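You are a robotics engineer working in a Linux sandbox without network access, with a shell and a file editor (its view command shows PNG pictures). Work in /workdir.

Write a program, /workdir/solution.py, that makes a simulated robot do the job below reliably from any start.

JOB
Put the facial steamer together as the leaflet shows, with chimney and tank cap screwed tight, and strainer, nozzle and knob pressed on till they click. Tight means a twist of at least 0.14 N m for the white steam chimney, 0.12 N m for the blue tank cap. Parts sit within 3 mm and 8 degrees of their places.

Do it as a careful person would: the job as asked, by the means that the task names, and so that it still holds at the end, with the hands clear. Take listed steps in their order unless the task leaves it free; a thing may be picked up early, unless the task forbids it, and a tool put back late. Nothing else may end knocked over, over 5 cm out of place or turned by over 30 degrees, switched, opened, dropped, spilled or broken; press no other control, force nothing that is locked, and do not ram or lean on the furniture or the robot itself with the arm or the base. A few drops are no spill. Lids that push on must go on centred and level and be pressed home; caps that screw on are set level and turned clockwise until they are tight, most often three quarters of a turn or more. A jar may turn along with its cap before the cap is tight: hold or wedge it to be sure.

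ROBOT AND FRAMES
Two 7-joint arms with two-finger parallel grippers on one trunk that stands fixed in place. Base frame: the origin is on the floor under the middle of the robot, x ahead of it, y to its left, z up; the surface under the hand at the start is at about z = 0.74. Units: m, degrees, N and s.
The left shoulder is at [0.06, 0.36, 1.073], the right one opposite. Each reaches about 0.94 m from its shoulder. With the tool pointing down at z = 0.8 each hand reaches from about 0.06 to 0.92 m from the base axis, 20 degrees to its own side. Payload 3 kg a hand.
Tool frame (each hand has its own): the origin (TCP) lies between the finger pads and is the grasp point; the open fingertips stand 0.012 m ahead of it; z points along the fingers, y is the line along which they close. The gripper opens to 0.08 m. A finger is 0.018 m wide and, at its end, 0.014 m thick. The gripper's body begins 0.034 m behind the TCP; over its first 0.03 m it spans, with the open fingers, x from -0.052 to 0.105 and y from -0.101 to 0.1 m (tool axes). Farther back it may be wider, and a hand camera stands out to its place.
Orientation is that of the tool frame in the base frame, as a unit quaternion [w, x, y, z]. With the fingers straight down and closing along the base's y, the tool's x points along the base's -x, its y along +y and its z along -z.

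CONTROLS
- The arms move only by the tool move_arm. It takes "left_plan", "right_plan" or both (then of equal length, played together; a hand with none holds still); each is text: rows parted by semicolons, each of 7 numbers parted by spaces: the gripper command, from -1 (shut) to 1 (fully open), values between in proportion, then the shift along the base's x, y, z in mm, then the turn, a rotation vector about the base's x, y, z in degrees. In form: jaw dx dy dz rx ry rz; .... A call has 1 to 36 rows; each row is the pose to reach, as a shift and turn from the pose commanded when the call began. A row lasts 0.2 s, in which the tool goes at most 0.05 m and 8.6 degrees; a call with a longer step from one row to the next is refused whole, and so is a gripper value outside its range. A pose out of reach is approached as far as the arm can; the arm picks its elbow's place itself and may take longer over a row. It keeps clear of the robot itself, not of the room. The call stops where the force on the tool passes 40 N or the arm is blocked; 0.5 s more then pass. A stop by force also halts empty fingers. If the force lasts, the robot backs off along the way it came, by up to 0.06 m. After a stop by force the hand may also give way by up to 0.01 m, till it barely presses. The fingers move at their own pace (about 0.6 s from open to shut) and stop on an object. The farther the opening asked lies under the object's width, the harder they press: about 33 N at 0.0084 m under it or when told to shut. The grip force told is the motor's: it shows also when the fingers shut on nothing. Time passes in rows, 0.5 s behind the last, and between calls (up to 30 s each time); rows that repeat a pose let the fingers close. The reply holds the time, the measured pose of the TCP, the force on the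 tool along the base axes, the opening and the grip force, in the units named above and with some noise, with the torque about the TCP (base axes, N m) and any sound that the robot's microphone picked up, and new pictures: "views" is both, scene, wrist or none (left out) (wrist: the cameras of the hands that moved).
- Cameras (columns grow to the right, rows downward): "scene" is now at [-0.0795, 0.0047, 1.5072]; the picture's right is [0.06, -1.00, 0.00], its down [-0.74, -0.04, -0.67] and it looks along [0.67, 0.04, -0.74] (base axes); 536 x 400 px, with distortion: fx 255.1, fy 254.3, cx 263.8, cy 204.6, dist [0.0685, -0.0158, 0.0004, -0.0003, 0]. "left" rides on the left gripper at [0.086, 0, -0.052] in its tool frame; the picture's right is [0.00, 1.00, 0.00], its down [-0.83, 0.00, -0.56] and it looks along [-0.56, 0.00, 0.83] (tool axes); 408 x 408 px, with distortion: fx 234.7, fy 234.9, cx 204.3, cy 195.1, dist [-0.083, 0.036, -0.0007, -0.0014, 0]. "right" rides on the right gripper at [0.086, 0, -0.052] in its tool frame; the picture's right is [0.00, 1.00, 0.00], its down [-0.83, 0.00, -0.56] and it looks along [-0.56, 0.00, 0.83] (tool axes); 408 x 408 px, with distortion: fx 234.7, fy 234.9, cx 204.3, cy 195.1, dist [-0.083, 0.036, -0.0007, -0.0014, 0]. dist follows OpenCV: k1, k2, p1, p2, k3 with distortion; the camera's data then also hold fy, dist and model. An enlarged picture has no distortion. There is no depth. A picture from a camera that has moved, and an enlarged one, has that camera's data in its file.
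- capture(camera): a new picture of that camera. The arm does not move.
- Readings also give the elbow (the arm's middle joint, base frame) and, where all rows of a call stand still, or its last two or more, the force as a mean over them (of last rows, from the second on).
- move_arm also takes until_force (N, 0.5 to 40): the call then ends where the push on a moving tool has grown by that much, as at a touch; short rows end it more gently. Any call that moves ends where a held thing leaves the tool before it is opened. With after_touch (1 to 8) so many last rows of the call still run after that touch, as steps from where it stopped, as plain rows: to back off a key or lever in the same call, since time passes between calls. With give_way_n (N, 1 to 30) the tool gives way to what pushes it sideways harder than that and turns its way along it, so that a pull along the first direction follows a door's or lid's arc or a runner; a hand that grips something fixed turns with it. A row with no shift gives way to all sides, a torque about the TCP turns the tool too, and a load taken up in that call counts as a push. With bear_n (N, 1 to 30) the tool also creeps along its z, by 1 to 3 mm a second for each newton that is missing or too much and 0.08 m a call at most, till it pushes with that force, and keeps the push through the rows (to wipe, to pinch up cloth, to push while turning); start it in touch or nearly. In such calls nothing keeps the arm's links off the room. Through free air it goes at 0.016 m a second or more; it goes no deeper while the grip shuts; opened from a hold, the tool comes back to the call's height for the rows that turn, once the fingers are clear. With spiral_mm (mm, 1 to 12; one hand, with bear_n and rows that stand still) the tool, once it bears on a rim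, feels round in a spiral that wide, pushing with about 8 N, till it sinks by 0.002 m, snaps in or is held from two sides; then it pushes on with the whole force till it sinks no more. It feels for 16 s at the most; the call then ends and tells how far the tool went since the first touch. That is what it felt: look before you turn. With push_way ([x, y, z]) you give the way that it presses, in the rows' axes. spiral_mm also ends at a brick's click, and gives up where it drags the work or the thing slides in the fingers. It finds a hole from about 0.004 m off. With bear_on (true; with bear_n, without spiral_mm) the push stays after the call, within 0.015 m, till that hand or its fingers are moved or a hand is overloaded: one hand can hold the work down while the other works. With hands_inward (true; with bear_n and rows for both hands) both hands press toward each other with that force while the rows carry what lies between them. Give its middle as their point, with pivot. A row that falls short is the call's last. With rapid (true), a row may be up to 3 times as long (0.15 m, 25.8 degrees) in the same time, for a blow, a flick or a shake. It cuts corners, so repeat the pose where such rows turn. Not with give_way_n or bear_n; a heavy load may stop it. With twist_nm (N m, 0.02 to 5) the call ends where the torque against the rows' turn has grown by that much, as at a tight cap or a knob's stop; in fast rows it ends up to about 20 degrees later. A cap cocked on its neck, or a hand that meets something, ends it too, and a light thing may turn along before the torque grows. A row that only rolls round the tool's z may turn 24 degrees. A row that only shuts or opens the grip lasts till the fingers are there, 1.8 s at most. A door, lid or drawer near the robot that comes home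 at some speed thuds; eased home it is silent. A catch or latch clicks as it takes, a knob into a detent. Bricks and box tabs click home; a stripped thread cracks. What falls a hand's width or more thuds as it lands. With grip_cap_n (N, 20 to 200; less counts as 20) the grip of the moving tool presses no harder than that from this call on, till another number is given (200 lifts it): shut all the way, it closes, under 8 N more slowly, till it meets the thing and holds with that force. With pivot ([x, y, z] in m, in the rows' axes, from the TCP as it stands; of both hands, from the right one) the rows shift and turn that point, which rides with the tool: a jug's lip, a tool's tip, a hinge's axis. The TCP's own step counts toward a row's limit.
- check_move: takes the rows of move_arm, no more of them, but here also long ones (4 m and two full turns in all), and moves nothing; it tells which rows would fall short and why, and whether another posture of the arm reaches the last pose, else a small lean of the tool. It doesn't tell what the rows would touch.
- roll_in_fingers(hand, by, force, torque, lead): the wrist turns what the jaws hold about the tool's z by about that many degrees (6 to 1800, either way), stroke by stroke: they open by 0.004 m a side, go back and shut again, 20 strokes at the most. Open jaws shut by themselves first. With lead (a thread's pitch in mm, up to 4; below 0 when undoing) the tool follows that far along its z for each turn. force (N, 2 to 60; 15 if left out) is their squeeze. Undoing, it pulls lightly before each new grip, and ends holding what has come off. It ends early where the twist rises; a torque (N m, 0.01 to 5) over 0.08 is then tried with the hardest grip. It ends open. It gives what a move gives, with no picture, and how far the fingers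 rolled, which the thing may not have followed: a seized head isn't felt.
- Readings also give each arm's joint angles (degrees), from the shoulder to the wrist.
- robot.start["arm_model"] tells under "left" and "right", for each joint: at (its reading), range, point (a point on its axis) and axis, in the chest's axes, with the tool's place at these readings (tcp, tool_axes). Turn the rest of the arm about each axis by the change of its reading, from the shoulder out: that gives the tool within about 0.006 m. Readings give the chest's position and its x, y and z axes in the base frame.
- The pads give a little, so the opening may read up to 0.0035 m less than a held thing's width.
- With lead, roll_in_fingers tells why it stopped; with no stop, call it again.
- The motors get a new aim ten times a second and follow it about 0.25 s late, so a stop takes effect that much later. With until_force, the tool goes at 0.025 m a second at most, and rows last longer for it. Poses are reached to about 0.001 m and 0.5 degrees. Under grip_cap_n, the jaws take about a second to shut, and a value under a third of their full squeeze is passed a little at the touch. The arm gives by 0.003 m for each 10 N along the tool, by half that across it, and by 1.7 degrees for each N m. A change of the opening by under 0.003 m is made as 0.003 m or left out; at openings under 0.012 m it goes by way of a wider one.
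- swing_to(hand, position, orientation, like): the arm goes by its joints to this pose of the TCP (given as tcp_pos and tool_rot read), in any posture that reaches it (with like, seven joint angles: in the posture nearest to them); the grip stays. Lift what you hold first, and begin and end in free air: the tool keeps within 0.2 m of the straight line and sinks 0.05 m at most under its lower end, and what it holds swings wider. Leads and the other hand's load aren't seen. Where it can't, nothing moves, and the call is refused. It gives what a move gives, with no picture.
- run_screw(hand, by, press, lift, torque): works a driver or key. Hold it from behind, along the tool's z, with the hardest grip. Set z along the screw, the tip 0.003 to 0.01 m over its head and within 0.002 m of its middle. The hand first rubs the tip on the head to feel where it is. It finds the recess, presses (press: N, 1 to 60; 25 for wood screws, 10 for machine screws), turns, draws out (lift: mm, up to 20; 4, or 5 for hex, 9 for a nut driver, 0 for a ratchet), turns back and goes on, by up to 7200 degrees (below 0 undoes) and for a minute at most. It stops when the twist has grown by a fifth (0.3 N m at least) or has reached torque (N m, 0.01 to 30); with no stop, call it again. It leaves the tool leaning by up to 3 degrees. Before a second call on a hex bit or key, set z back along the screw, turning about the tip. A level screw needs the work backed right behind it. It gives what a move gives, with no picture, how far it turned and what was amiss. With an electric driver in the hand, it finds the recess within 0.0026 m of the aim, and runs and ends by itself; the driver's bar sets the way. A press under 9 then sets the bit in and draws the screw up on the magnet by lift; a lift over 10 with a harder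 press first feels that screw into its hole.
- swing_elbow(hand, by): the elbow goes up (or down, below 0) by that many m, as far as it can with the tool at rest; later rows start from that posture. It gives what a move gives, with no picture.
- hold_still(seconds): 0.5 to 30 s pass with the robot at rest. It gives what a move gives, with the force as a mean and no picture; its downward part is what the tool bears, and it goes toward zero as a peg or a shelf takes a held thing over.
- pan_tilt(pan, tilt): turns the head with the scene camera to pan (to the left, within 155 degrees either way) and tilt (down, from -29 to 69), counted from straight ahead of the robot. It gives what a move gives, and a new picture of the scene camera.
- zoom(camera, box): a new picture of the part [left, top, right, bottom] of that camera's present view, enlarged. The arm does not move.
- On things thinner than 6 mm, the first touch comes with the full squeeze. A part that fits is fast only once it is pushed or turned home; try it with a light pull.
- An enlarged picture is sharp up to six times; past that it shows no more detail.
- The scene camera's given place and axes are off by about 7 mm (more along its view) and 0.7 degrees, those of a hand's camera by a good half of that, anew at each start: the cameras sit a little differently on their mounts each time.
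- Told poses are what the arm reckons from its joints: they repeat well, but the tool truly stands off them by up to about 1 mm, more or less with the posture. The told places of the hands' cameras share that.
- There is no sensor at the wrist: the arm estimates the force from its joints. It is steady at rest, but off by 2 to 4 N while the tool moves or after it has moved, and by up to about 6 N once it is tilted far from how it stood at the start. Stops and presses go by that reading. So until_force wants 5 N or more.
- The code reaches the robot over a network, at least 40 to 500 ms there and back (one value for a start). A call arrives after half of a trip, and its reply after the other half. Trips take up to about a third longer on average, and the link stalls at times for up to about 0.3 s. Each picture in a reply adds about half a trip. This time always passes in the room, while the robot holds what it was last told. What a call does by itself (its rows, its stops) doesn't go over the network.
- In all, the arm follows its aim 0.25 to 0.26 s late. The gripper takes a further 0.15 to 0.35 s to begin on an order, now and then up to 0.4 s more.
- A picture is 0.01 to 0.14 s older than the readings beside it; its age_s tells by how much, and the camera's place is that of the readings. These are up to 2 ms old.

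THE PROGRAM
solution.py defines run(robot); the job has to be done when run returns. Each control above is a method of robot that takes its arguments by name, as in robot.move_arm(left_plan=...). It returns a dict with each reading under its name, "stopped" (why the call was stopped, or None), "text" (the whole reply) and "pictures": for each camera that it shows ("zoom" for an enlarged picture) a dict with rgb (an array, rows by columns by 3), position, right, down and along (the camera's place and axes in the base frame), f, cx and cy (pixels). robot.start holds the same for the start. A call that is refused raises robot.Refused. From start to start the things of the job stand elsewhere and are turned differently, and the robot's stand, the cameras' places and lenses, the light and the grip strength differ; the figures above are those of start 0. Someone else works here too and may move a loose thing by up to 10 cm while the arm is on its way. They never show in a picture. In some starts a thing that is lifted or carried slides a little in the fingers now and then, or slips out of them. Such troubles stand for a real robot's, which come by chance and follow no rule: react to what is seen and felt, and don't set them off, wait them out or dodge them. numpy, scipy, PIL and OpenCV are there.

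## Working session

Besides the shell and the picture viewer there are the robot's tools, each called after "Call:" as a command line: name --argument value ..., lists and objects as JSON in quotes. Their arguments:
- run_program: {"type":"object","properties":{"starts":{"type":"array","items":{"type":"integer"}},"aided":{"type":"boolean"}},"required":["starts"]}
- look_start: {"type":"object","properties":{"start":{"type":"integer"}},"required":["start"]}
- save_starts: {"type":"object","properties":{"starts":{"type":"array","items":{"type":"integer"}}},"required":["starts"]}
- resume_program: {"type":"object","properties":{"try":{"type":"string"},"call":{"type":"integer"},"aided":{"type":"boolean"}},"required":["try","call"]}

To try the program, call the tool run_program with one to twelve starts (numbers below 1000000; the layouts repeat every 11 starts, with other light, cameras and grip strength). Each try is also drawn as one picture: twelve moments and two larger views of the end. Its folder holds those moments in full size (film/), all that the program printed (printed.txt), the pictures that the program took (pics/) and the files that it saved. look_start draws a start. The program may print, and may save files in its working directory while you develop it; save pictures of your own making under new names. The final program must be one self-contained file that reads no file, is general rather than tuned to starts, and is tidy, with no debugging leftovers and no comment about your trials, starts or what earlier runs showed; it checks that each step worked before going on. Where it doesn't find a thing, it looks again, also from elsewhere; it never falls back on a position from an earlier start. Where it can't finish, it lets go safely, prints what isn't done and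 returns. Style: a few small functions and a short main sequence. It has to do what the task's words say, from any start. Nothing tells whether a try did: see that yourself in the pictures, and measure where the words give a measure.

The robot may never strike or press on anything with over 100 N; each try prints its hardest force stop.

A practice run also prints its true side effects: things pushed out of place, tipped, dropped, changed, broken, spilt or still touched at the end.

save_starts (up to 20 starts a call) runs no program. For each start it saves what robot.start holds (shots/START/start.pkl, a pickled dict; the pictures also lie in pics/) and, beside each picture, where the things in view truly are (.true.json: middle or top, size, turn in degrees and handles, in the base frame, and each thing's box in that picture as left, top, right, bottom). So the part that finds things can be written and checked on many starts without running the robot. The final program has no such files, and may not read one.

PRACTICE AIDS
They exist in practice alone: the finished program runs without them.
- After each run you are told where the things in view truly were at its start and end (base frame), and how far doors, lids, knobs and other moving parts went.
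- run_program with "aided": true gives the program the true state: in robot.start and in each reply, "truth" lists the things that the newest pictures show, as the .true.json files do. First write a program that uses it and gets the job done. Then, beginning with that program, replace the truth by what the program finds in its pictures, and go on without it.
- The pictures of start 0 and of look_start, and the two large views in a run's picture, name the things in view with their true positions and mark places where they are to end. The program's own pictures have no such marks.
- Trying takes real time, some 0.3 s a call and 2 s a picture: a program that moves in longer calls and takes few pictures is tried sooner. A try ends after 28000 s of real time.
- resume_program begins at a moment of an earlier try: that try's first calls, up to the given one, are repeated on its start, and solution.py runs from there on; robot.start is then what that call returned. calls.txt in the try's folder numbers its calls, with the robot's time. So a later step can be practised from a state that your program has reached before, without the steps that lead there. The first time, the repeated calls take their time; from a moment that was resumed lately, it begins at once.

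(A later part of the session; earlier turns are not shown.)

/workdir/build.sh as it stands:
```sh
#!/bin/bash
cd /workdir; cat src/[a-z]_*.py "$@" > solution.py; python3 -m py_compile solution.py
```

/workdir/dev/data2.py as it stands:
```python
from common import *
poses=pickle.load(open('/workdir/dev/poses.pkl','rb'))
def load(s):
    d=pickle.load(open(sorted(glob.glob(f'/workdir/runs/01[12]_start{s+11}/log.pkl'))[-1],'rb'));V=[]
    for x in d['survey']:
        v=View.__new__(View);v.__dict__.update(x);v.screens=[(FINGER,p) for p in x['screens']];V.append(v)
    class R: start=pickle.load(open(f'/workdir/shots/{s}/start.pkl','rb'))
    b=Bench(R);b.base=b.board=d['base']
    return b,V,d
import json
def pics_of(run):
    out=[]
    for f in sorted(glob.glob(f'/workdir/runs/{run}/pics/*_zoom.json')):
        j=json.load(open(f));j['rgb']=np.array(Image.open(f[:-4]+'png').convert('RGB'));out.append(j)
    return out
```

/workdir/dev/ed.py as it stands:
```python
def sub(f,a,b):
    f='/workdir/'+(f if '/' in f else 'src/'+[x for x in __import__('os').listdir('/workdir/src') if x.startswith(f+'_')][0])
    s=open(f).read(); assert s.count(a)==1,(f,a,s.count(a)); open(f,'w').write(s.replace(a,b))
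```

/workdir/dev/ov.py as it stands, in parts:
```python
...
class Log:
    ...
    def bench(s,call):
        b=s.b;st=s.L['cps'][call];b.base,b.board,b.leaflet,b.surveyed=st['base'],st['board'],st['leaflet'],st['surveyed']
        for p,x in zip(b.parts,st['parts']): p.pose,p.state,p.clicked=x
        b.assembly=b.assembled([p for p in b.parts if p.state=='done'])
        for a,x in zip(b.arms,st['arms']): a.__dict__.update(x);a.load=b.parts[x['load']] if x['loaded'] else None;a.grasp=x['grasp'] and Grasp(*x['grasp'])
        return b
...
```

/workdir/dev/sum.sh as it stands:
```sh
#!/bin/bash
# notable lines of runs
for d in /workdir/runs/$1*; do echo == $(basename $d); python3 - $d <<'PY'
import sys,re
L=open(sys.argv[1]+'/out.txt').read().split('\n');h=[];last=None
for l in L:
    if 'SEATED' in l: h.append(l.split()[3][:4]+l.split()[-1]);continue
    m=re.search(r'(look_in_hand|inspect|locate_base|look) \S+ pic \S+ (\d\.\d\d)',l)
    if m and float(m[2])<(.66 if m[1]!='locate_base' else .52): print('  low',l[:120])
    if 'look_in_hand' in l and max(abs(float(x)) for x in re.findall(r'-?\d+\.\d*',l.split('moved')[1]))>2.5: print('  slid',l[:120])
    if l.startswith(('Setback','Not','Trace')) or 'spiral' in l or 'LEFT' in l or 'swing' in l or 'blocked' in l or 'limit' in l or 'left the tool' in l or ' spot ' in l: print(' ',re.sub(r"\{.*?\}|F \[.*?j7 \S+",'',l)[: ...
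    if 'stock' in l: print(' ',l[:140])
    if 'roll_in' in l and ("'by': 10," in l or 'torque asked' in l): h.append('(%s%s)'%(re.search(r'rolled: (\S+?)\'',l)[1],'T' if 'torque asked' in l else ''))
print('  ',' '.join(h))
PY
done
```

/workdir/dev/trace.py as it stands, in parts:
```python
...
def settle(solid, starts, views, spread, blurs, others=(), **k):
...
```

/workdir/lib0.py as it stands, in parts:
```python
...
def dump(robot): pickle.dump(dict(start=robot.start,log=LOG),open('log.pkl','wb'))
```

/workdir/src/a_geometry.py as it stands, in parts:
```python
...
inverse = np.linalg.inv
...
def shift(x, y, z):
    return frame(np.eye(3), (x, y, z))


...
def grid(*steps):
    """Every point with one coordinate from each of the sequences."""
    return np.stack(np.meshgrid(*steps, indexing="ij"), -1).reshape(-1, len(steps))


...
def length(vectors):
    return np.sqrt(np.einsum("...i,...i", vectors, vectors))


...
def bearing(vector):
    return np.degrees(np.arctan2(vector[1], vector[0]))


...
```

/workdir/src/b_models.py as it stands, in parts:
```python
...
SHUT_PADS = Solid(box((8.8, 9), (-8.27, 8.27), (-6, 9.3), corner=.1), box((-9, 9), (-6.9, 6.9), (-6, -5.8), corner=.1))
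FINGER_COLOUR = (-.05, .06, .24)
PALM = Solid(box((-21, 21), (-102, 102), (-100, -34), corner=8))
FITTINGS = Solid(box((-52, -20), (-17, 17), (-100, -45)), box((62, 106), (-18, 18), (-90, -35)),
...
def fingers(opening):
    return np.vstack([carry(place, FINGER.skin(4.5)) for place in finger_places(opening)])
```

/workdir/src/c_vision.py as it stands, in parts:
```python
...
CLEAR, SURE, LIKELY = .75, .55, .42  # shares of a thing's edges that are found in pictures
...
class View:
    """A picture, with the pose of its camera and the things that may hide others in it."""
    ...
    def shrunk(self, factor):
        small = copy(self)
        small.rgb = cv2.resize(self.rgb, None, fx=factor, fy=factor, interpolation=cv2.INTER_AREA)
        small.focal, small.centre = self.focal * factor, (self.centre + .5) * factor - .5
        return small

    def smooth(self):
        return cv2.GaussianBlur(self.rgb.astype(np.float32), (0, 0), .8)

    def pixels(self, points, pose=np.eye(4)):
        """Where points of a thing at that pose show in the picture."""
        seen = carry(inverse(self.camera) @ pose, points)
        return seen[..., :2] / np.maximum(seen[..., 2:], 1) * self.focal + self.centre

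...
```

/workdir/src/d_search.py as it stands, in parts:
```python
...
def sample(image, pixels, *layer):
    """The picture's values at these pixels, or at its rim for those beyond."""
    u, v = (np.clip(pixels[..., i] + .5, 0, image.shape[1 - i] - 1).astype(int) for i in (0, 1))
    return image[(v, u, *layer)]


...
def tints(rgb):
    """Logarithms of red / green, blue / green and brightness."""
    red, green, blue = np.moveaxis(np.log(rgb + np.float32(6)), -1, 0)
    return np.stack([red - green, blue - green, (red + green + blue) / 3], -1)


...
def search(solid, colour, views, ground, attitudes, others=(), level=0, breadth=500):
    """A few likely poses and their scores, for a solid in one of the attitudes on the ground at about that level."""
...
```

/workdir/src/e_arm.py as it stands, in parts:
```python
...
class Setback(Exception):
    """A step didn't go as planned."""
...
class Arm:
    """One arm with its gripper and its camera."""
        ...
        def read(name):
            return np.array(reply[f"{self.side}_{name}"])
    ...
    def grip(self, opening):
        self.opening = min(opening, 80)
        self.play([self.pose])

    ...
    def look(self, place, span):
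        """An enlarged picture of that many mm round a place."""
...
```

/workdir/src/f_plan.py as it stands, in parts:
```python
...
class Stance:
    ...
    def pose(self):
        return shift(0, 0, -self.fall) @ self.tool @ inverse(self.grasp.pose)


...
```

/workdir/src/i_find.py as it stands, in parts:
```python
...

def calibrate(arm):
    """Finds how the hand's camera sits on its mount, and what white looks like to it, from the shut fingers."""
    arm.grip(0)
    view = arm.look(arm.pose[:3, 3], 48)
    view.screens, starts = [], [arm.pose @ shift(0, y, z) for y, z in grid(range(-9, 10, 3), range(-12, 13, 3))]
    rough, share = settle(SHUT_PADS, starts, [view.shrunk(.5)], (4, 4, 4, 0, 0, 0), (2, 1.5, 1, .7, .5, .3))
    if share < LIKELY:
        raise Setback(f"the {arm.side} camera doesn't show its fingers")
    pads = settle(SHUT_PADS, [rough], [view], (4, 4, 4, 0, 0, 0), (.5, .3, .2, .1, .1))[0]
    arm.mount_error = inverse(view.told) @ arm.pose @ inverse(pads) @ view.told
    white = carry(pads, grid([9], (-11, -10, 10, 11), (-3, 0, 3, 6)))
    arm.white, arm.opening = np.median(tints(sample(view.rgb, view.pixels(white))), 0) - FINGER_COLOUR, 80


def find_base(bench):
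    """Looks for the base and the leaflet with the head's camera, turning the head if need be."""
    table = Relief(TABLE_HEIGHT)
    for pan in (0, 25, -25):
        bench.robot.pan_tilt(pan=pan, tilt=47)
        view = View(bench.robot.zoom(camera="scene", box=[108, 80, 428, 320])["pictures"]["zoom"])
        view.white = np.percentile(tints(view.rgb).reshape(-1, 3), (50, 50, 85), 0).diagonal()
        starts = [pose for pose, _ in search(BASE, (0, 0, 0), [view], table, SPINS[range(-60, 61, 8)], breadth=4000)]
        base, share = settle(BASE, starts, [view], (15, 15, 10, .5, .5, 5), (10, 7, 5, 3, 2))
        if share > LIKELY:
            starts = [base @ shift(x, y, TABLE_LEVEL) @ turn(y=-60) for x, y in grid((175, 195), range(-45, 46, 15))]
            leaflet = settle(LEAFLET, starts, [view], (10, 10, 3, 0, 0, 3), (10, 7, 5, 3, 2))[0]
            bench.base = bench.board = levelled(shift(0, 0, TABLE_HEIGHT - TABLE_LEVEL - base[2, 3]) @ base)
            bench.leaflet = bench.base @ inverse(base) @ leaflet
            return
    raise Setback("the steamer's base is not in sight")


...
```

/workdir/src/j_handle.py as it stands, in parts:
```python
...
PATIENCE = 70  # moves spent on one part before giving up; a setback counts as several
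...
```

Call:
run_program --starts '[38,39,41,44,45,48]'

```text
start 38: the program ran to its end; ended at 1049 s after 419 calls; force stops 0; side effects: none; picture: runs/020_start38/film.png
truly, at the start (base frame, m): steel boiler cup middle [0.553, 0.041, 0.772], turned 11.0 degrees; blue scale filter middle [0.763, 0.423, 0.779], turned 71.0 degrees; orange seal ring middle [0.571, 0.539, 0.752], turned 160.0 degrees; gold aroma basket middle [0.772, 0.331, 0.761], turned 177.0 degrees; red aroma stone middle [0.929, 0.446, 0.757], turned -32.0 degrees; flared face hood middle [0.736, 0.519, 0.789], turned 85.0 degrees; blue water tank middle [0.826, -0.171, 0.792], turned 107.0 degrees; yellow measuring cup middle [0.578, -0.111, 0.768], turned -113.0 degrees; rose oil vial middle [0.652, 0.025, 0.776], turned -60.0 degrees; white steam chimney middle [0.666, 0.332, 0.775], turned -2.0 degrees; pink steam nozzle middle [0.564, 0.259, 0.766], turned 161.0 degrees; grey tank strainer middle [0.64, -0.221, 0.76], turned -171.0 degrees; blue tank cap middle [0.656, -0.276, 0.753], turned -66.0 degrees; black steam knob middle [0.787, 0.282, 0.756], turned 106.0 degrees; steamer base middle [0.687, 0.16, 0.776], turned -90.0 degrees; steamer board middle [0.697, 0.16, 0.761], turned -90.0 degrees
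truly, at the end (base frame, m): steel boiler cup middle [0.704, 0.206, 0.792], turned 44.0 degrees; blue scale filter middle [0.704, 0.205, 0.803], turned 44.0 degrees; orange seal ring middle [0.704, 0.206, 0.809], turned 96.0 degrees; gold aroma basket middle [0.703, 0.207, 0.884], turned -173.0 degrees; red aroma stone middle [0.703, 0.207, 0.891], turned -16.0 degrees; flared face hood middle [0.704, 0.206, 0.93], turned 71.0 degrees; blue water tank middle [0.709, 0.101, 0.817], turned 178.0 degrees; yellow measuring cup middle [0.645, 0.15, 0.801], turned -148.0 degrees; rose oil vial middle [0.645, 0.236, 0.807], turned -47.0 degrees; white steam chimney middle [0.704, 0.207, 0.841], turned -81.0 degrees; pink steam nozzle middle [0.704, 0.207, 0.897], turned 178.0 degrees; blue tank cap middle [0.709, 0.101, 0.862], turned 145.0 degrees; black steam knob middle [0.64, 0.094, 0.802], turned -33.0 degrees
Setback: the left arm was stopped on its way
Setback: it slipped out of the fingers
The steamer is assembled.
419 1049s END cpu 211 pics 124

start 39: the program ran to its end; ended at 1008 s after 380 calls; force stops 0; side effects: none; picture: runs/020_start39/film.png
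truly, at the start (base frame, m): steel boiler cup middle [0.568, 0.192, 0.772], turned -23.0 degrees; blue scale filter middle [0.677, 0.156, 0.779], turned -78.0 degrees; orange seal ring middle [0.666, 0.321, 0.752], turned -175.0 degrees; gold aroma basket middle [0.544, 0.04, 0.761], turned 124.0 degrees; red aroma stone middle [0.788, 0.075, 0.765], turned -13.0 degrees; flared face hood middle [0.541, 0.414, 0.785], turned -46.0 degrees; blue water tank middle [0.547, -0.32, 0.792], turned 145.0 degrees; yellow measuring cup middle [0.87, -0.286, 0.763], turned 120.0 degrees; rose oil vial middle [0.475, -0.11, 0.768], turned -7.0 degrees; white steam chimney middle [0.834, 0.412, 0.772], turned 74.0 degrees; pink steam nozzle middle [0.521, 0.275, 0.762], turned 100.0 degrees; grey tank strainer middle [0.694, -0.17, 0.761], turned -2.0 degrees; blue tank cap middle [0.795, -0.05, 0.761], turned 35.0 degrees; black steam knob middle [0.715, -0.388, 0.754], turned 127.0 degrees; steamer base middle [0.687, 0.01, 0.776], turned -90.0 degrees; steamer board middle [0.697, 0.01, 0.761], turned -90.0 degrees
truly, at the end (base frame, m): steel boiler cup middle [0.703, 0.058, 0.792], turned -53.0 degrees; blue scale filter middle [0.703, 0.059, 0.803], turned -98.0 degrees; orange seal ring middle [0.703, 0.057, 0.809], turned 127.0 degrees; gold aroma basket middle [0.703, 0.057, 0.884], turned 112.0 degrees; red aroma stone middle [0.703, 0.056, 0.891], turned -9.0 degrees; flared face hood middle [0.704, 0.058, 0.93], turned -72.0 degrees; blue water tank middle [0.706, -0.049, 0.817], turned -95.0 degrees; yellow measuring cup middle [0.642, 0.002, 0.801], turned 133.0 degrees; rose oil vial middle [0.647, 0.088, 0.807], turned 32.0 degrees; white steam chimney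 middle [0.703, 0.057, 0.841], turned -69.0 degrees; pink steam nozzle middle [0.703, 0.057, 0.897], turned 34.0 degrees; blue tank cap middle [0.706, -0.049, 0.862], turned 118.0 degrees; black steam knob middle [0.637, -0.054, 0.802], turned -153.0 degrees
Setback: the pink steam nozzle is not where it was
The steamer is assembled.
380 1008s END cpu 203 pics 111

start 41: the program ran to its end; ended at 916 s after 349 calls; force stops 0; side effects: none; picture: runs/020_start41/film.png
truly, at the start (base frame, m): steel boiler cup middle [0.68, 0.257, 0.772], turned -23.0 degrees; blue scale filter middle [0.498, 0.171, 0.758], turned 96.0 degrees; orange seal ring middle [0.529, 0.247, 0.749], turned -97.0 degrees; gold aroma basket middle [0.822, 0.155, 0.761], turned -168.0 degrees; red aroma stone middle [0.57, 0.478, 0.765], turned 90.0 degrees; flared face hood middle [0.851, 0.447, 0.789], turned 102.0 degrees; blue water tank middle [0.579, -0.245, 0.792], turned -50.0 degrees; yellow measuring cup middle [0.569, -0.159, 0.768], turned 66.0 degrees; rose oil vial middle [0.576, -0.007, 0.776], turned -136.0 degrees; white steam chimney middle [0.697, 0.464, 0.775], turned 4.0 degrees; pink steam nozzle middle [0.429, 0.272, 0.758], turned -106.0 degrees; grey tank strainer middle [0.833, -0.087, 0.76], turned -17.0 degrees; blue tank cap middle [0.717, -0.278, 0.761], turned 101.0 degrees; black steam knob middle [0.843, -0.254, 0.756], turned 20.0 degrees; steamer base middle [0.687, 0.11, 0.776], turned -90.0 degrees; steamer board middle [0.697, 0.11, 0.761], turned -90.0 degrees
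truly, at the end (base frame, m): steel boiler cup middle [0.701, 0.158, 0.792], turned -35.0 degrees; blue scale filter middle [0.7, 0.159, 0.803], turned -94.0 degrees; orange seal ring middle [0.7, 0.158, 0.809], turned -121.0 degrees; gold aroma basket middle [0.702, 0.158, 0.884], turned -123.0 degrees; red aroma stone middle [0.702, 0.158, 0.891], turned 25.0 degrees; flared face hood middle [0.701, 0.157, 0.93], turned 62.0 degrees; blue water tank middle [0.708, 0.052, 0.817], turned 89.0 degrees; yellow measuring cup middle [0.642, 0.101, 0.801], turned 81.0 degrees; rose oil vial middle [0.642, 0.185, 0.807], turned -97.0 degrees; white steam chimney middle [0.701, 0.158, 0.841], turned -114.0 degrees; pink steam nozzle middle [0.701, 0.158, 0.897], turned -171.0 degrees; blue tank cap middle [0.708, 0.052, 0.862], turned -34.0 degrees; black steam knob middle [0.638, 0.045, 0.802], turned 64.0 degrees
The steamer is assembled.
349  916s END cpu 186 pics 95

start 44: the program ran to its end; ended at 1086 s after 367 calls; force stops 0; side effects: none; picture: runs/020_start44/film.png
truly, at the start (base frame, m): steel boiler cup middle [0.403, 0.334, 0.764], turned 167.0 degrees; blue scale filter middle [0.52, 0.454, 0.771], turned -17.0 degrees; orange seal ring middle [0.519, 0.029, 0.752], turned -22.0 degrees; gold aroma basket middle [0.471, 0.16, 0.756], turned -103.0 degrees; red aroma stone middle [0.506, 0.262, 0.765], turned 18.0 degrees; flared face hood middle [0.784, 0.331, 0.789], turned -170.0 degrees; blue water tank middle [0.751, -0.131, 0.792], turned 0.0 degrees; yellow measuring cup middle [0.635, -0.396, 0.764], turned 11.0 degrees; rose oil vial middle [0.624, -0.135, 0.776], turned -61.0 degrees; white steam chimney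 middle [0.747, 0.2, 0.795], turned -90.0 degrees; pink steam nozzle middle [0.569, 0.272, 0.766], turned -157.0 degrees; grey tank strainer middle [0.512, -0.316, 0.761], turned 157.0 degrees; blue tank cap middle [0.595, -0.266, 0.761], turned -115.0 degrees; black steam knob middle [0.485, -0.133, 0.754], turned 170.0 degrees; steamer base middle [0.637, 0.01, 0.776], turned -90.0 degrees; steamer board middle [0.647, 0.01, 0.761], turned -90.0 degrees
truly, at the end (base frame, m): blue scale filter middle [0.651, 0.056, 0.803], turned -29.0 degrees; orange seal ring middle [0.651, 0.057, 0.809], turned -5.0 degrees; gold aroma basket middle [0.652, 0.057, 0.884], turned 32.0 degrees; red aroma stone middle [0.653, 0.057, 0.891], turned -13.0 degrees; flared face hood middle [0.652, 0.057, 0.93], turned 155.0 degrees; blue water tank middle [0.658, -0.049, 0.817], turned 89.0 degrees; yellow measuring cup middle [0.593, 0.0, 0.801], turned -12.0 degrees; rose oil vial middle [0.594, 0.085, 0.807], turned -77.0 degrees; white steam chimney middle [0.652, 0.056, 0.841], turned 54.0 degrees; pink steam nozzle middle [0.652, 0.056, 0.897], turned 165.0 degrees; blue tank cap middle [0.658, -0.049, 0.862], turned 55.0 degrees; black steam knob middle [0.589, -0.056, 0.802], turned 35.0 degrees
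Setback: the left arm was stopped on its way
The steamer is assembled.
367 1086s END cpu 198 pics 106

start 45: the simulator could not run this start; take another

start 48: the program ran to its end; ended at 849 s after 319 calls; force stops 0; side effects: none; picture: runs/020_start48/film.png
truly, at the start (base frame, m): steel boiler cup middle [0.543, 0.261, 0.772], turned -99.0 degrees; blue scale filter middle [0.556, 0.19, 0.779], turned -50.0 degrees; orange seal ring middle [0.586, 0.416, 0.749], turned 117.0 degrees; gold aroma basket middle [0.632, 0.165, 0.761], turned 115.0 degrees; red aroma stone middle [0.652, 0.311, 0.765], turned -140.0 degrees; flared face hood middle [0.918, 0.327, 0.781], turned -54.0 degrees; blue water tank middle [0.702, -0.162, 0.792], turned 179.0 degrees; yellow measuring cup middle [0.504, 0.02, 0.756], turned 86.0 degrees; rose oil vial middle [0.851, -0.267, 0.776], turned -134.0 degrees; white steam chimney middle [0.748, 0.257, 0.775], turned 123.0 degrees; pink steam nozzle middle [0.686, 0.44, 0.758], turned -109.0 degrees; grey tank strainer middle [0.713, -0.436, 0.757], turned -129.0 degrees; blue tank cap middle [0.451, -0.119, 0.753], turned -148.0 degrees; black steam knob middle [0.635, -0.379, 0.756], turned 63.0 degrees; steamer base middle [0.687, 0.01, 0.776], turned -90.0 degrees; steamer board middle [0.697, 0.01, 0.761], turned -90.0 degrees
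truly, at the end (base frame, m): steel boiler cup middle [0.703, 0.056, 0.792], turned -145.0 degrees; blue scale filter middle [0.704, 0.055, 0.803], turned -88.0 degrees; orange seal ring middle [0.704, 0.056, 0.809], turned 69.0 degrees; gold aroma basket middle [0.703, 0.057, 0.884], turned 95.0 degrees; red aroma stone middle [0.703, 0.057, 0.891], turned -180.0 degrees; flared face hood middle [0.703, 0.057, 0.93], turned -65.0 degrees; blue water tank middle [0.71, -0.048, 0.817], turned -91.0 degrees; yellow measuring cup middle [0.645, 0.0, 0.801], turned -173.0 degrees; rose oil vial middle [0.644, 0.085, 0.807], turned -153.0 degrees; white steam chimney middle [0.703, 0.057, 0.841], turned -116.0 degrees; pink steam nozzle middle [0.703, 0.057, 0.897], turned -129.0 degrees; blue tank cap middle [0.71, -0.048, 0.862], turned 78.0 degrees; black steam knob middle [0.64, -0.056, 0.802], turned -12.0 degrees
The steamer is assembled.
319  849s END cpu 170 pics 87
```

```bash
cd /workdir; dev/sum.sh 020; ls runs/020_start45 2>/dev/null | head; grep -B3 -A1 "stopped on its way" runs/020_start*/out.txt | cut -c1-330
```

```text
== 020_start38
   50  115s    stock [687.8 159.5 793.3] t0 yaw 0.2 [] cpu 80
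  low 102  232s      fit 282 look_in_hand chimney pic [34] 0.55 moved [ 0.  -4.5 -2.2] [-4.3 -0.1  0. ]
  slid 102  232s      fit 282 look_in_hand chimney pic [34] 0.55 moved [ 0.  -4.5 -2.2] [-4.3 -0.1  0. ]
  slid 102  232s      fit 283 look_in_hand chimney pic [34] 0.88 moved [-0.1 -3.4 -4.7] [-6.  -0.1  0. ]
  152  399s PUT hood spot [460.   25.  740.3] t0 l lean-0 z78 w3 tilt0 gap12 fall0 cost0.0 tool [485.8  67.7 818.6]
  174  457s      width 68.2 LEFT
  182  476s       move_arm l  [604.6 251.2 890. ]  stopped in row 4 (left hand): the held thing left the tool []
  Setback: the left arm was stopped on its way
  221  568s    stock [686.3 159.9 794. ] t0 yaw -2.3 [] cpu 165
  280  706s       move_arm r  [ 656.4 -277.2  781.8]  stopped in row 5 (right hand): the held thing left the tool []
  Setback: it slipped out of the fingers
  316  766s    stock [686.8 159.8 793.6] t0 yaw -1.8 [] cpu 192
  382  979s       move_arm l  [644.7 150.5 814.4]  stopped in row 3 (left hand): it sank and bears again, or is held from two sides []
  slid 395 1000s      fit 521 look_in_hand vial pic [118] 0.83 moved [ 0.2  0.3 -2.9] [-0.3  0.6  0. ]
   boil0.3 filt1.4 ring-0.9 chim4.1 (41.0T) (10.0) (0.0T) chim0.1 bask0.7 ston1.4 nozz0.9 tank0.3 stra0.7 cap4.2 (63.0T) (0.0T) cap0.4 knob1.6 cup-0.4 vial1.7 hood-0.8
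== 020_start39
   62  175s    stock [687.6  11.1 794.8] t0 yaw 0.3 [('cap', 'hemmed')] cpu 114
   72  222s PUT cap spot [420.  120.  741.8] t0 r lean13 z22 w36 tilt13 gap12 fall0 cost0.1 tool [419.1 120.6 763.8]
  low 156  455s      fit 440 inspect chimney pic [47] 0.61 moved [ 0.2 -0.5 -0. ] [0.1 0.1 0. ]
  low 186  516s      fit 462 look nozzle pic 56 0.53 [521.8 273.7 748.4] t0 moved 85.8
  Setback: the pink steam nozzle is not where it was
  226  598s    stock [685.2  12.2 794.6] t0 yaw -3.0 [] cpu 167
  low 254  668s      fit 557 look_in_hand tank pic [81] 0.64 moved [0.3 0.5 0.1] [0.7 0.1 0.1]
  low 254  668s      fit 558 look_in_hand tank pic [81] 0.63 moved [0.4 0.5 0.2] [0.7 0.1 0.1]
  low 259  677s      fit 561 inspect tank pic [82] 0.62 moved [ 0.4  0.4 -0.3] [-0.5 -0.3  0.3]
  slid 356  957s      fit 614 look_in_hand vial pic [105] 0.81 moved [-0.8  0.1 -2.6] [ 0.1  0.5 -0. ]
   boil-0.3 filt1.3 ring-0.5 chim3.8 (41.0T) (10.0) (0.0T) chim-0.0 bask0.2 ston0.2 nozz0.5 tank-0.3 stra0.7 cap4.3 (63.0T) (0.0T) cap0.6 knob1.1 cup0.2 vial-0.3 hood-0.1
== 020_start41
   54  138s    stock [686.6 108.9 793. ] t0 yaw 0.1 [] cpu 95
  106  270s PUT chimney spot [378.1   5.  774.5] t100 l lean96 z13 w62 tilt4 gap12 fall0 cost0.0 tool [391.6   5.  774.3]
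  178  478s      width 68.3 LEFT
  266  727s      width 44.5 LEFT
  275  750s PUT knob spot [445.   28.4 757.7] t106 r lean156 z-1 w28 tilt50 gap12 fall0 cost1.7 tool [444.9  28.3 760.4]
  282  768s      width 44.0 LEFT
  312  842s       move_arm l  [641.7 101.1 814.9]  stopped in row 3 (left hand): it sank and bears again, or is held from two sides []
   boil1.1 filt0.0 ring0.1 chim3.6 (42.0T) (10.0) (0.0T) chim-0.1 bask0.8 ston0.7 nozz0.1 tank0.5 stra0.7 cap4.3 (62.0T) (1.0T) cap0.1 knob1.0 cup0.6 vial0.4 hood-0.8
== 020_start44
   60  187s    stock [636.   10.6 792.9] t0 yaw 0.1 [] cpu 105
  111  321s       move_arm l  [717.7 151.  899.6]  stopped in row 5 (left hand): the held thing left the tool []
  Setback: the left arm was stopped on its way
  145  399s    stock [636.6  10.  793.1] t0 yaw -0.0 [] cpu 146
  156  451s       move_arm l  [651.7  57.7 873. ]  stopped in row 3 (left hand): it sank and bears again, or is held from two sides []
  213  647s      width 68.3 LEFT
  low 241  720s      fit 502 look_in_hand tank pic [76] 0.65 moved [ 0.2  0.8 -0.6] [-0.7  0.  -0.1]
  low 241  720s      fit 503 look_in_hand tank pic [76] 0.65 moved [ 0.2  0.9 -0.7] [-0.7  0.  -0.1]
  310  951s       move_arm r  [587.6 -56.2 809.4]  stopped in row 3 (right hand): it sank and bears again, or is held from two sides []
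  329  995s       move_arm r  [593.4   0.5 814.9]  stopped in row 3 (right hand): it sank and bears again, or is held from two sides []
  slid 342 1022s      fit 559 look_in_hand vial pic [100] 0.74 moved [-0.1  0.2 -2.4] [-0.7  2.9 -0. ]
   boil0.8 filt1.7 ring-0.7 chim4.4 (42.0T) (10.0) (0.0T) chim0.1 bask0.4 ston1.1 nozz0.9 tank0.9 stra1.5 cap4.1 (63.0T) (0.0T) cap-0.3 knob1.3 cup0.4 vial0.9 hood-0.1
== 020_start45
  low  45   92s      fit 6 locate_base base0 pic [17] 0.35 moved [ 24.3 -13.3   1. ] [ 0.6 -0.2 -3.6]
  low  45   92s      fit 7 locate_base base0 pic [17] 0.51 moved [-2.9  4.5  1.1] [ 0.3 -0.2  0.2]
  low 199  693s      fit 1082 locate_base base0 pic [87] 0.36 moved [-17.5 -19.6   2.3] [ 0.   0.4 -0.1]
  low 199  693s      fit 1083 locate_base base0 pic [87] 0.34 moved [247.7 -89.3  -6.7] [-0.1 -0.  -0.5]
  Setback: the steamer's base is not where it was
  493 1809s    stock [636.2   8.1 794.3] t0 yaw -0.2 [('strainer', 'LOST'), ('cap', 'LOST'), ('cup', 'LOST'), ('vial', 'LOST')] cpu 691
  530 1908s PUT ring spot [390.  -70.  741.1] t0 l lean13 z14 w5 tilt13 gap12 fall0 cost0.1 tool [413.8 -71.4 755.1]
  Setback: it found no way there; nothing moved
  858 3098s    stock [636.2   7.8 794. ] t0 yaw -0.2 [('strainer', 'LOST'), ('cap', 'LOST'), ('cup', 'LOST'), ('vial', 'LOST')] cpu 1180
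  Setback: it found no way there; nothing moved
  low 1092 3928s      fit 6053 locate_base base3 pic [473] 0.35 moved [-17.3 -18.9   2.4] [ 0.1  0.3 -0. ]
  low 1092 3928s      fit 6054 locate_base base3 pic [473] 0.36 moved [247.8 -86.1  -6.9] [ 0.4  0.1 -0.2]
  Setback: the steamer's base is not where it was
  low 1322 4767s      fit 7253 locate_base base3 pic [576] 0.36 moved [-17.3 -18.4   3.3] [ 0.2  0.1 -0.3]
  low 1322 4767s      fit 7254 locate_base base3 pic [576] 0.33 moved [243.2 -63.3  -4.7] [-0.1 -0.3 11.7]
  Setback: the steamer's base is not where it was
  low 1542 5572s      fit 8405 locate_base base3 pic [675] 0.28 moved [-14.4 -18.    4.6] [-0.  -1.1  4.4]
  low 1542 5572s      fit 8406 locate_base base3 pic [675] 0.37 moved [247.5 -88.6  -6.2] [-0.  -0.  -0.4]
  Setback: the steamer's base is not where it was
  1829 6647s    stock [636.1   7.8 794.4] t0 yaw -0.2 [('strainer', 'LOST'), ('cap', 'LOST'), ('cup', 'LOST'), ('vial', 'LOST')] cpu 2458
  Setback: it found no way there; nothing moved
  2131 7747s    stock [636.1   7.8 794.3] t0 yaw -0.2 [('strainer', 'LOST'), ('cap', 'LOST'), ('cup', 'LOST'), ('vial', 'LOST')] cpu 2841
  Setback: it found no way there; nothing moved
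  2418 8826s    stock [636.2   7.9 794.3] t0 yaw -0.2 [('strainer', 'LOST'), ('cap', 'hemmed'), ('cup', 'LOST'), ('vial', 'LOST')] cpu 3294
  low 2420 8847s      fit 13529 look cap pic 1059 0.32 [650.5  34.6 838.9] t13 moved 84.0
  Setback: the blue tank cap is not where it was
  2714 10003s    stock [636.3   7.5 794.2] t0 yaw -0.3 [('strainer', 'LOST'), ('cap', 'LOST'), ('cup', 'LOST'), ('vial', 'LOST')] cpu 3854
  2723 10042s PUT chimney spot [400.  -43.1 775.6] t100 l lean-73 z16 w62 tilt27 gap12 fall0 cost0.3 tool [400.2 -59.9 780.2]
  low 2809 10309s      fit 15329 look tank pic 1211 0.47 [519.9  46.1 839.8] t180 moved 90.7
  Setback: the blue water tank is not where it was
   boil0.6 filt1.7 ring-0.9 chim3.4 (42.0T) (0.0T) chim-0.1 bask0.3 ston0.5 nozz0.2
== 020_start48
   55  146s    stock [684.    8.2 790.8] t0 yaw -0.1 [] cpu 91
  259  700s       move_arm r  [639.7 -56.6 809.3]  stopped in row 3 (right hand): it sank and bears again, or is held from two sides []
  270  722s      width 47.5 LEFT
  281  765s       move_arm r  [643.6  -0.2 814. ]  stopped in row 3 (right hand): it sank and bears again, or is held from two sides []
  slid 294  792s      fit 433 look_in_hand vial pic [81] 0.69 moved [ 0.4 -0.2 -2.8] [-0.2  1.2  0. ]
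  slid 294  792s      fit 434 look_in_hand vial pic [81] 0.71 moved [ 1.1 -0.2 -3. ] [-0.1  4.   0. ]
  low 309  827s      fit 444 look_in_hand hood pic [85] 0.54 moved [-1.7  1.1 -0.7] [ 1.6 -0.1 -0. ]
  low 309  827s      fit 445 look_in_hand hood pic [85] 0.59 moved [-0.9  1.4 -2. ] [ 1.2  0.7 -0. ]
   boil0.8 filt1.1 ring-0.7 chim4.2 (42.0T) (10.0) (0.0T) chim-0.1 bask0.6 ston1.0 nozz1.0 tank0.3 stra1.4 cap4.2 (63.0T) (1.0T) cap0.2 knob1.2 cup-0.3 vial-0.5 hood-0.6
log.pkl
out.txt
pics
printed.txt
solution.py
runs/020_start38/out.txt-178  468s      fit 325 look nozzle pic 52 0.85 [565.  258.5 748. ] t0 moved 0.2
runs/020_start38/out.txt-181  474s      width 42.5 held
runs/020_start38/out.txt-182  476s       move_arm l {} [604.6 251.2 890. ] F [-1.6, 1.1, -2.6] T 0.06 w 18.0 j7 -7.1 stopped in row 4 (left hand): the held thing left the tool []
runs/020_start38/out.txt:Setback: the left arm was stopped on its way
runs/020_start38/out.txt-182  476s BEARINGS
--
runs/020_start44/out.txt-107  312s      fit 377 look chimney pic 37 0.83 [747.1 200.2 747.4] t0 moved 0.3
runs/020_start44/out.txt-110  319s      width 41.6 held
runs/020_start44/out.txt-111  321s       move_arm l {} [717.7 151.  899.6] F [0.5, 1.6, 0.8] T -0.07 w 26.1 j7 39.7 stopped in row 5 (left hand): the held thing left the tool []
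runs/020_start44/out.txt:Setback: the left arm was stopped on its way
runs/020_start44/out.txt-111  321s BEARINGS
```

```bash
cd /workdir && head -22 runs/020_start45/out.txt | cut -c1-200; tail -4 runs/020_start45/out.txt | cut -c1-200; cat runs/020_start45/printed.txt | tail -5; for d in runs/01[3-8]_* runs/020_*; do echo -n "$(basename $d) "; grep calibrate $d/out.txt | head -4 | sed -E 's/.*pic \[[0-9]+\] ([0-9.]+) moved (\[[^]]*\]).*/\1\2/' | tr -d ' ' | tr '\n' ' '; echo; done; cd dev; python3 ov.py 020_start45 0 1 2 3
```

```text
  0    0s BEARINGS
 10   19s      fit 0 calibrate pads pic [0] 0.89 moved [  6.5  11.8 -10.3] [-0.  0. -0.]
 10   19s      fit 1 calibrate pads pic [0] 0.65 moved [-0.3 -0.   0.1] [-0. -0. -0.]
 12   23s      fit 2 calibrate pads pic [1] 0.53 moved [-16.8   9.2 -13.7] [-0. -0. -0.]
 12   23s      fit 3 calibrate pads pic [1] 0.28 moved [-0.2 -0.2  0.1] [ 0.  0. -0.]
 45   92s      fit 6 locate_base base0 pic [17] 0.35 moved [ 24.3 -13.3   1. ] [ 0.6 -0.2 -3.6]
 45   92s      fit 7 locate_base base0 pic [17] 0.51 moved [-2.9  4.5  1.1] [ 0.3 -0.2  0.2]
 45   92s    found hood 15  [720. 286. 790.] t0 0.25 | [757. 263. 787.] t68 0.04 
 45   92s    found chimney 15  [734. 161. 776.] t100 0.29 | [ 701. -433.  771.] t96 0.09 
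 45   92s    found tank 15  [519.  38. 795.] t0 0.14 | [523.  38. 794.] t180 0.09 
 45   92s    found nozzle 15  [504. 251. 766.] t180 0.27 | [509. 251. 768.] t0 0.16 
 45   92s    found filter 15  [564. 420. 774.] t15 0.29 | [544. -95. 778.] t0 0.07 
 45   92s    found boiler 15  [600. 246. 771.] t4 0.13 | [600. 246. 773.] t180 0.12 
 45   92s    found ring 15  [485. 348. 752.] t15 0.37 | [485. 348. 752.] t165 0.31 
 45   92s    found vial 15  [ 528. -246.  775.] t0 0.25 | [ 528. -245.  770.] t175 0.13 
 45   92s    found cup 15  [ 731. -453.  760.] t0 0.26 | [ 731. -453.  760.] t0 0.20 
 45   92s    found cap 15  [544. -95. 761.] t0 0.33 | [544. -95. 760.] t180 0.15 
 45   92s    found basket 15  [761.  52. 763.] t0 0.13 | [761.  52. 763.] t0 0.09 
 45   92s    found strainer 15  [ 653. -374.  759.] t79 0.20 | [ 654. -374.  758.] t107 0.09 
 45   92s    found stone 15  [472. 157. 750.] t90 0.16 | [472. 157. 750.] t90 0.14 
 45   92s    found knob 15  [ 535. -366.  753.] t4 0.33 | [ 535. -366.  753.] t178 0.23 
 45   92s    found tank 15  [519.  38. 795.] t0 0.14 | [523.  38. 794.] t180 0.09 
2875 10541s    found cup 15  [ 732. -454.  760.] t0 0.15 | [ 732. -454.  760.] t0 0.13 
2880 10570s    found cup 2  [ 725. -439.  761.] t0 0.10 | [ 725. -439.  761.] t180 0.08 
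2884 10582s    found cup 2  [ 719. -240.  793.] t173 0.08 | [ 718. -242.  796.] t6 0.07 
2888 10596s    found cup 2  [665. -46. 833.] t10 0.07 | [671. -47. 816.] t98 0.06 
013_start22 0.86[-3.613.4-15.6] 0.59[-0.4-0.0.3] 0.76[-3.48.9-14.3] 0.52[-0.4-0.0.3] 
014_start23 0.87[0.15.4-9.9] 0.61[-0.50.0.3] 0.64[-3.66.7-9.6] 0.57[0.8-0.-0.9] 
014_start24 0.88[2.611.8-9.6] 0.68[-0.4-0.0.2] 0.80[-0.49.6-12.4] 0.60[-0.30.0.2] 
014_start25 0.85[0.912.1-15.7] 0.55[-0.6-0.0.4] 0.72[1.29.4-16.9] 0.54[-0.6-0.0.4] 
014_start26 0.83[2.915.4-14.9] 0.67[-0.7-0.10.4] 0.82[1.65.6-12.4] 0.54[-0.50.0.3] 
015_start27 0.83[-3.17.9-6.2] 0.66[-1.20.0.6] 0.77[-1.911.2-6.4] 0.55[-0.4-0.0.2] 
015_start28 0.84[-3.610.4-8.] 0.60[-0.8-0.0.5] 0.85[0.47.9-10.4] 0.58[-0.40.0.2] 
015_start29 0.85[-1.65.3-4.7] 0.64[-0.60.0.3] 0.82[-7.7.4-3.1] 0.63[-0.60.0.3] 
015_start30 0.84[3.69.9-21.2] 0.65[-0.8-0.0.4] 0.73[0.99.-15.4] 0.55[-0.4-0.0.3] 
016_start31 0.79[-2.611.7-7.9] 0.63[-0.2-0.0.1] 0.80[0.413.5-15.4] 0.60[-0.5-0.0.3] 
016_start32 0.88[1.810.1-12.8] 0.65[-0.3-0.0.2] 0.76[-0.210.5-6.4] 0.63[-0.3-0.0.1] 
016_start33 0.85[2.99.3-13.5] 0.62[-0.4-0.0.2] 0.79[-0.712.6-10.8] 0.54[-0.4-0.0.3] 
016_start34 0.83[1.210.7-17.3] 0.62[-1.2-0.0.7] 0.80[2.611.2-13.2] 0.58[-0.3-0.0.2] 
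016_start35 0.85[0.28.1-13.8] 0.64[-1.0.0.5] 0.76[1.89.8-11.7] 0.56[-0.4-0.0.3] 
016_start36 0.85[6.88.-14.7] 0.59[-0.6-0.0.3] 0.72[-4.212.8-8.9] 0.61[-0.7-0.0.4] 
017_start33 0.85[2.99.3-13.5] 0.62[-0.4-0.0.2] 0.77[-0.812.6-10.8] 0.53[-0.4-0.0.2] 
017_start36 0.85[6.78.-14.7] 0.59[-0.6-0.0.3] 0.71[-4.312.8-8.7] 0.59[-0.6-0.0.3] 
018_start37 0.84[-4.5.8-8.7] 0.64[-0.90.0.5] 0.70[5.310.2-17.] 0.57[-0.8-0.0.6] 
018_start40 0.86[8.36.8-12.9] 0.61[-0.4-0.0.2] 0.79[3.613.4-16.5] 0.58[-1.3-0.10.7] 
018_start42 0.86[-0.8.5-8.6] 0.58[-0.2-0.0.1] 0.74[1.211.-14.3] 0.52[-0.6-0.0.4] 
018_start43 0.84[-5.68.2-5.8] 0.61[-0.90.0.5] 0.77[2.79.9-19.2] 0.57[-0.5-0.0.4] 
018_start46 0.74[-3.19.1-11.6] 0.60[-0.4-0.0.2] 0.85[7.47.4-14.1] 0.68[-0.1-0.0.] 
018_start47 0.79[8.38.7-17.5] 0.68[-0.8-0.0.5] 0.76[-4.49.8-10.5] 0.58[-0.8-0.0.5] 
020_start38 0.82[-1.910.1-7.8] 0.66[-0.5-0.0.3] 0.72[4.36.2-17.7] 0.51[-0.30.0.3] 
020_start39 0.68[-0.312.4-16.8] 0.55[-1.1-0.0.6] 0.84[3.86.1-13.3] 0.60[-0.30.0.2] 
020_start41 0.83[3.87.3-21.3] 0.66[-0.80.0.5] 0.76[-3.69.8-8.8] 0.56[-0.5-0.0.3] 
020_start44 0.90[3.9.1-7.5] 0.65[-0.3-0.0.2] 0.73[-8.16.4-9.4] 0.57[-0.40.0.3] 
020_start45 0.89[6.511.8-10.3] 0.65[-0.3-0.0.1] 0.53[-16.89.2-13.7] 0.28[-0.2-0.20.1] 
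020_start48 0.86[0.46.-20.2] 0.70[-0.60.0.4] 0.76[7.611.2-18.6] 0.58[-0.4-0.0.3] 
```

View /workdir/pics/m.png

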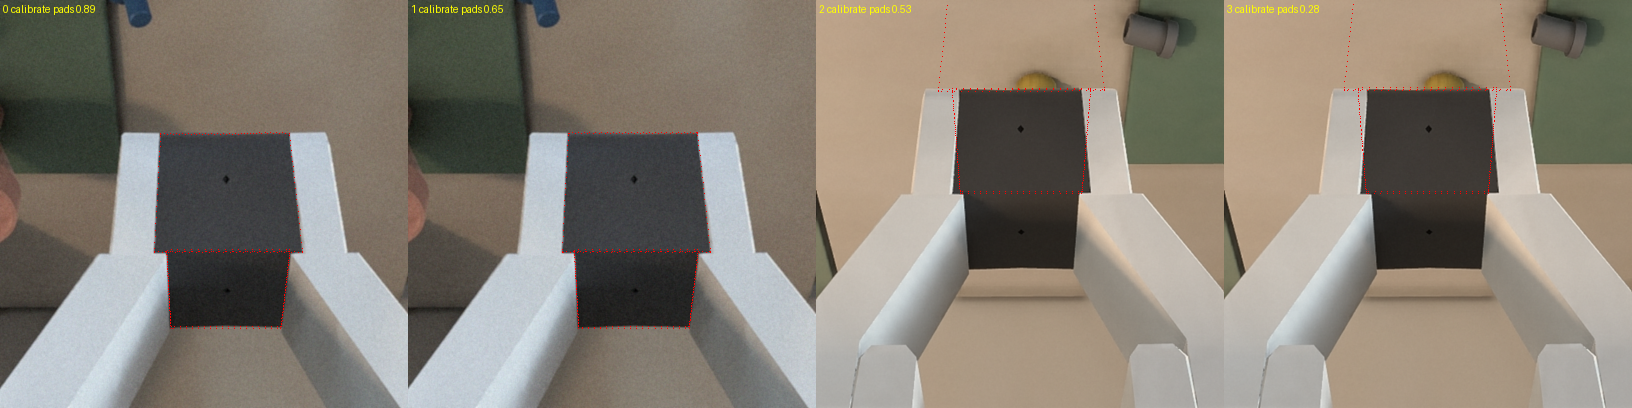

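```bash
cd /workdir/dev && cat > cal.py <<'E'
from ov import *
import time
def cases():
    for d in sorted(glob.glob('/workdir/runs/01[3-68]_*')+glob.glob('/workdir/runs/02*')):
        files=sorted(glob.glob(d+'/pics/*_zoom.json'),key=lambda f:int(os.path.basename(f).split('_')[0]))[:2]
        if not os.path.exists(d+'/log.pkl'): continue
        L=pickle.load(open(d+'/log.pkl','rb'))
        class R: start=L['start']
        for f,side,fi in zip(files,('left','right'),(1,3)):
            j=json.load(open(f));j['rgb']=np.array(Image.open(f[:-4]+'png').convert('RGB'));v=View(j);a=Arm(R,side)
            yield os.path.basename(d)+side[0],v,v.told@inverse(a.mount),L['fits'][fi]['pose']
if __name__=='__main__':
    C=list(cases());pickle.dump(C,open('cal.pkl','wb'))
    P=np.array([(inverse(t)@p)[:3,3] for n,v,t,p in C if n!='020_start45r']);print(P.mean(0),P.std(0),P.min(0),P.max(0))
    n,v,t,p=[c for c in C if c[0]=='020_start45r'][0];print((inverse(t)@p)[:3,3])
    R=[]
    for y,z in grid(range(-9,10,3),range(-12,13,3)):
        q,s=settle(SHUT_PADS,[t@shift(0,y,z)],[v.shrunk(.5)],(4,4,4,0,0,0),(2,1.5,1,.7,.5,.3));R.append((round(s,2),(inverse(t)@q)[:3,3].round(1),y,z))
    for r in sorted(R,key=lambda r:-r[0])[:8]: print(r)
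E
timeout 500 python3 cal.py
```

```text
[-0.06  0.44  0.17] [3.85 2.36 4.3 ] [-7.85 -3.69 -9.24] [8.54 6.32 8.78]
[17.05 -0.08  1.56]
(np.float64(0.77), array([-6.1,  0.2,  4.8]), np.int64(0), np.int64(3))
(np.float64(0.53), array([16.9,  0.1,  1.6]), np.int64(-3), np.int64(12))
(np.float64(0.53), array([16.8,  0.1,  1.7]), np.int64(0), np.int64(12))
(np.float64(0.53), array([16.8,  0.1,  1.7]), np.int64(3), np.int64(12))
(np.float64(0.5), array([-7.1,  0.2,  2. ]), np.int64(0), np.int64(-6))
(np.float64(0.5), array([ 3.8,  1. , -3.2]), np.int64(6), np.int64(-3))
(np.float64(0.49), array([-7.4,  0.2,  2.1]), np.int64(0), np.int64(-3))
(np.float64(0.49), array([-7.3,  0.2,  2.1]), np.int64(3), np.int64(-6))
```

```bash
cd /workdir/dev && python3 - <<'E'
from ed import sub
sub('b','''FINGER_COLOUR = (-.05, .06, .24)
''','''PAD_FACES = np.vstack([grid([9], (-7.5, 0, 7.5), (-5, 0, 4, 8.5)), grid((-8, 0, 7), (-6, 0, 6), [-6])])  # they are dark
BESIDE_PADS = grid([9], (-11, -9.3, 9.3, 11), (-5, -2, 1, 4, 7))
FINGER_COLOUR = (-.05, .06, .24)
''')
s=open('/workdir/src/i_find.py').read()
a,b=s.index('def calibrate('),s.index('def find_base(')
s=s[:a]+'''def find_pads(view, tool):
    """The tool's pose as a picture of the shut fingers has it, and the share of the pads' edges found."""
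    poses, shade = np.array([tool @ shift(*step) for step in grid(*[range(-18, 19)] * 3)]), tints(view.smooth())[..., 2]
    beside, within = (sample(shade, view.pixels(points, poses)).mean(1) for points in (BESIDE_PADS, PAD_FACES))
    starts = poses[np.argsort(within - beside)[:12]]
    rough = settle(SHUT_PADS, starts, [view.shrunk(.5)], (4, 4, 4, 0, 0, 0), (1, .7, .5, .3))[0]
    return settle(SHUT_PADS, [rough], [view], (4, 4, 4, 0, 0, 0), (.5, .3, .2, .1, .1))


def calibrate(arm):
    """Finds how the hand's camera sits on its mount, and what white looks like to it, from the shut fingers."""
    arm.grip(0)
    view = arm.look(arm.pose[:3, 3], 48)
    view.screens, arm.opening = [], 80
    pads, share = find_pads(view, arm.pose)
    if share < LIKELY:
        raise Setback(f"the {arm.side} camera doesn't show its fingers")
    arm.mount_error = inverse(view.told) @ arm.pose @ inverse(pads) @ view.camera
    white = grid([9], (-11, -10, 10, 11), (-3, 0, 3, 6))
    arm.white = np.median(tints(sample(view.rgb, view.pixels(white, pads))), 0) - FINGER_COLOUR


'''+s[b:]
open('/workdir/src/i_find.py','w').write(s)
E
cd .. && ./build.sh && cd dev && cat > cal2.py <<'E'
from cal import *
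C=list(cases());rng=np.random.default_rng(0);t0=time.time();rows=[]
for n,v,t,p in C:
    q,s=find_pads(v,t);d=(inverse(p)@q)[:3,3]
    # the same with the camera off by up to 14 mm
    e=rng.uniform(-14,14,3);q2,s2=find_pads(v,q@shift(*e));d2=(inverse(q)@q2)[:3,3]
    rows.append((s,s2,length(d),length(d2)))
    if length(d)>.3 or length(d2)>.3 or min(s,s2)<.5: print(n,round(s,2),d.round(1),(inverse(t)@q)[:3,3].round(1),round(s2,2),d2.round(1),flush=True)
print(len(C),np.min(rows,0),np.median(rows,0),time.time()-t0)
E
timeout 560 python3 cal2.py
```

```text
014_start23r 0.54 [-0.3 -0.   0.4] [ 2.4 -2.3 -1.1] 0.54 [-0. -0. -0.]
020_start45r 0.58 [-22.8   0.3   3. ] [-5.8  0.2  4.6] 0.58 [-0. -0.  0.]
54 [0.51 0.51 0.   0.  ] [0.6 0.6 0.  0. ] 57.04423451423645
```

```bash
cd /workdir/dev && grep -n "def find_pads" ../src/i_find.py && python3 - <<'E'
from ed import sub
sub('e','''        self.stopped, self.text = reply.get("stopped") or "", reply.get("text", "")
        self.clicked |= bool(re.search("heard:.*(snap|click)", self.text))
''','''        self.time, self.stopped = reply["time_s"], reply.get("stopped") or ""
        self.clicked |= bool(re.search("heard:.*(snap|click)", reply.get("text", "")))
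''')
sub('g','''    def seat(self, part):''','''    def time(self):
        return max(arm.time for arm in self.arms)

    def seat(self, part):''')
sub('j','''PATIENCE = 70  # moves spent on one part before giving up; a setback counts as several
''','''PATIENCE = 70      # moves spent on one part before giving up; a setback counts as several
TIME_LIMIT = 3300  # seconds after which no further move is begun
''')
sub('j','''effort[due] < PATIENCE:''','''effort[due] < PATIENCE and bench.time() < TIME_LIMIT:''')
E
cd .. && grep -n "\.text" src/*.py; ./build.sh && cd dev && cat > mg.py <<'E'
from ov import *
for d in sorted(glob.glob('/workdir/runs/01[3-68]_*')+glob.glob('/workdir/runs/020*'),key=lambda d:int(d.split('start')[1])%11):
    F=pickle.load(open(d+'/log.pkl','rb'))['fits'];n=int(d.split('start')[1])
    fb=[f for f in F if f['by']=='find_base'];sv=[f for f in F if f['by']=='survey'];lb=[f for f in F if f['by']=='locate_base'][0]
    L=inverse(lb['pose'])@sv[0]['pose']
    print(n%11,n,'scene',[round(float(f['share']),2) for f in fb],'off',(lb['pose']-lb['starts'][0])[:2,3].round(),'base %.2f leaflet %.2f'%(lb['share'],sv[0]['share']),L[:3,3].round(),'%.1f'%bearing(L[:,0]))
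E
python3 mg.py
```

```text
9:def find_pads(view, tool):Traceback (most recent call last):
  File "/workdir/dev/mg.py", line 5, in <module>
    L=inverse(lb['pose'])@sv[0]['pose']
                          ~~^^^
IndexError: list index out of range
```

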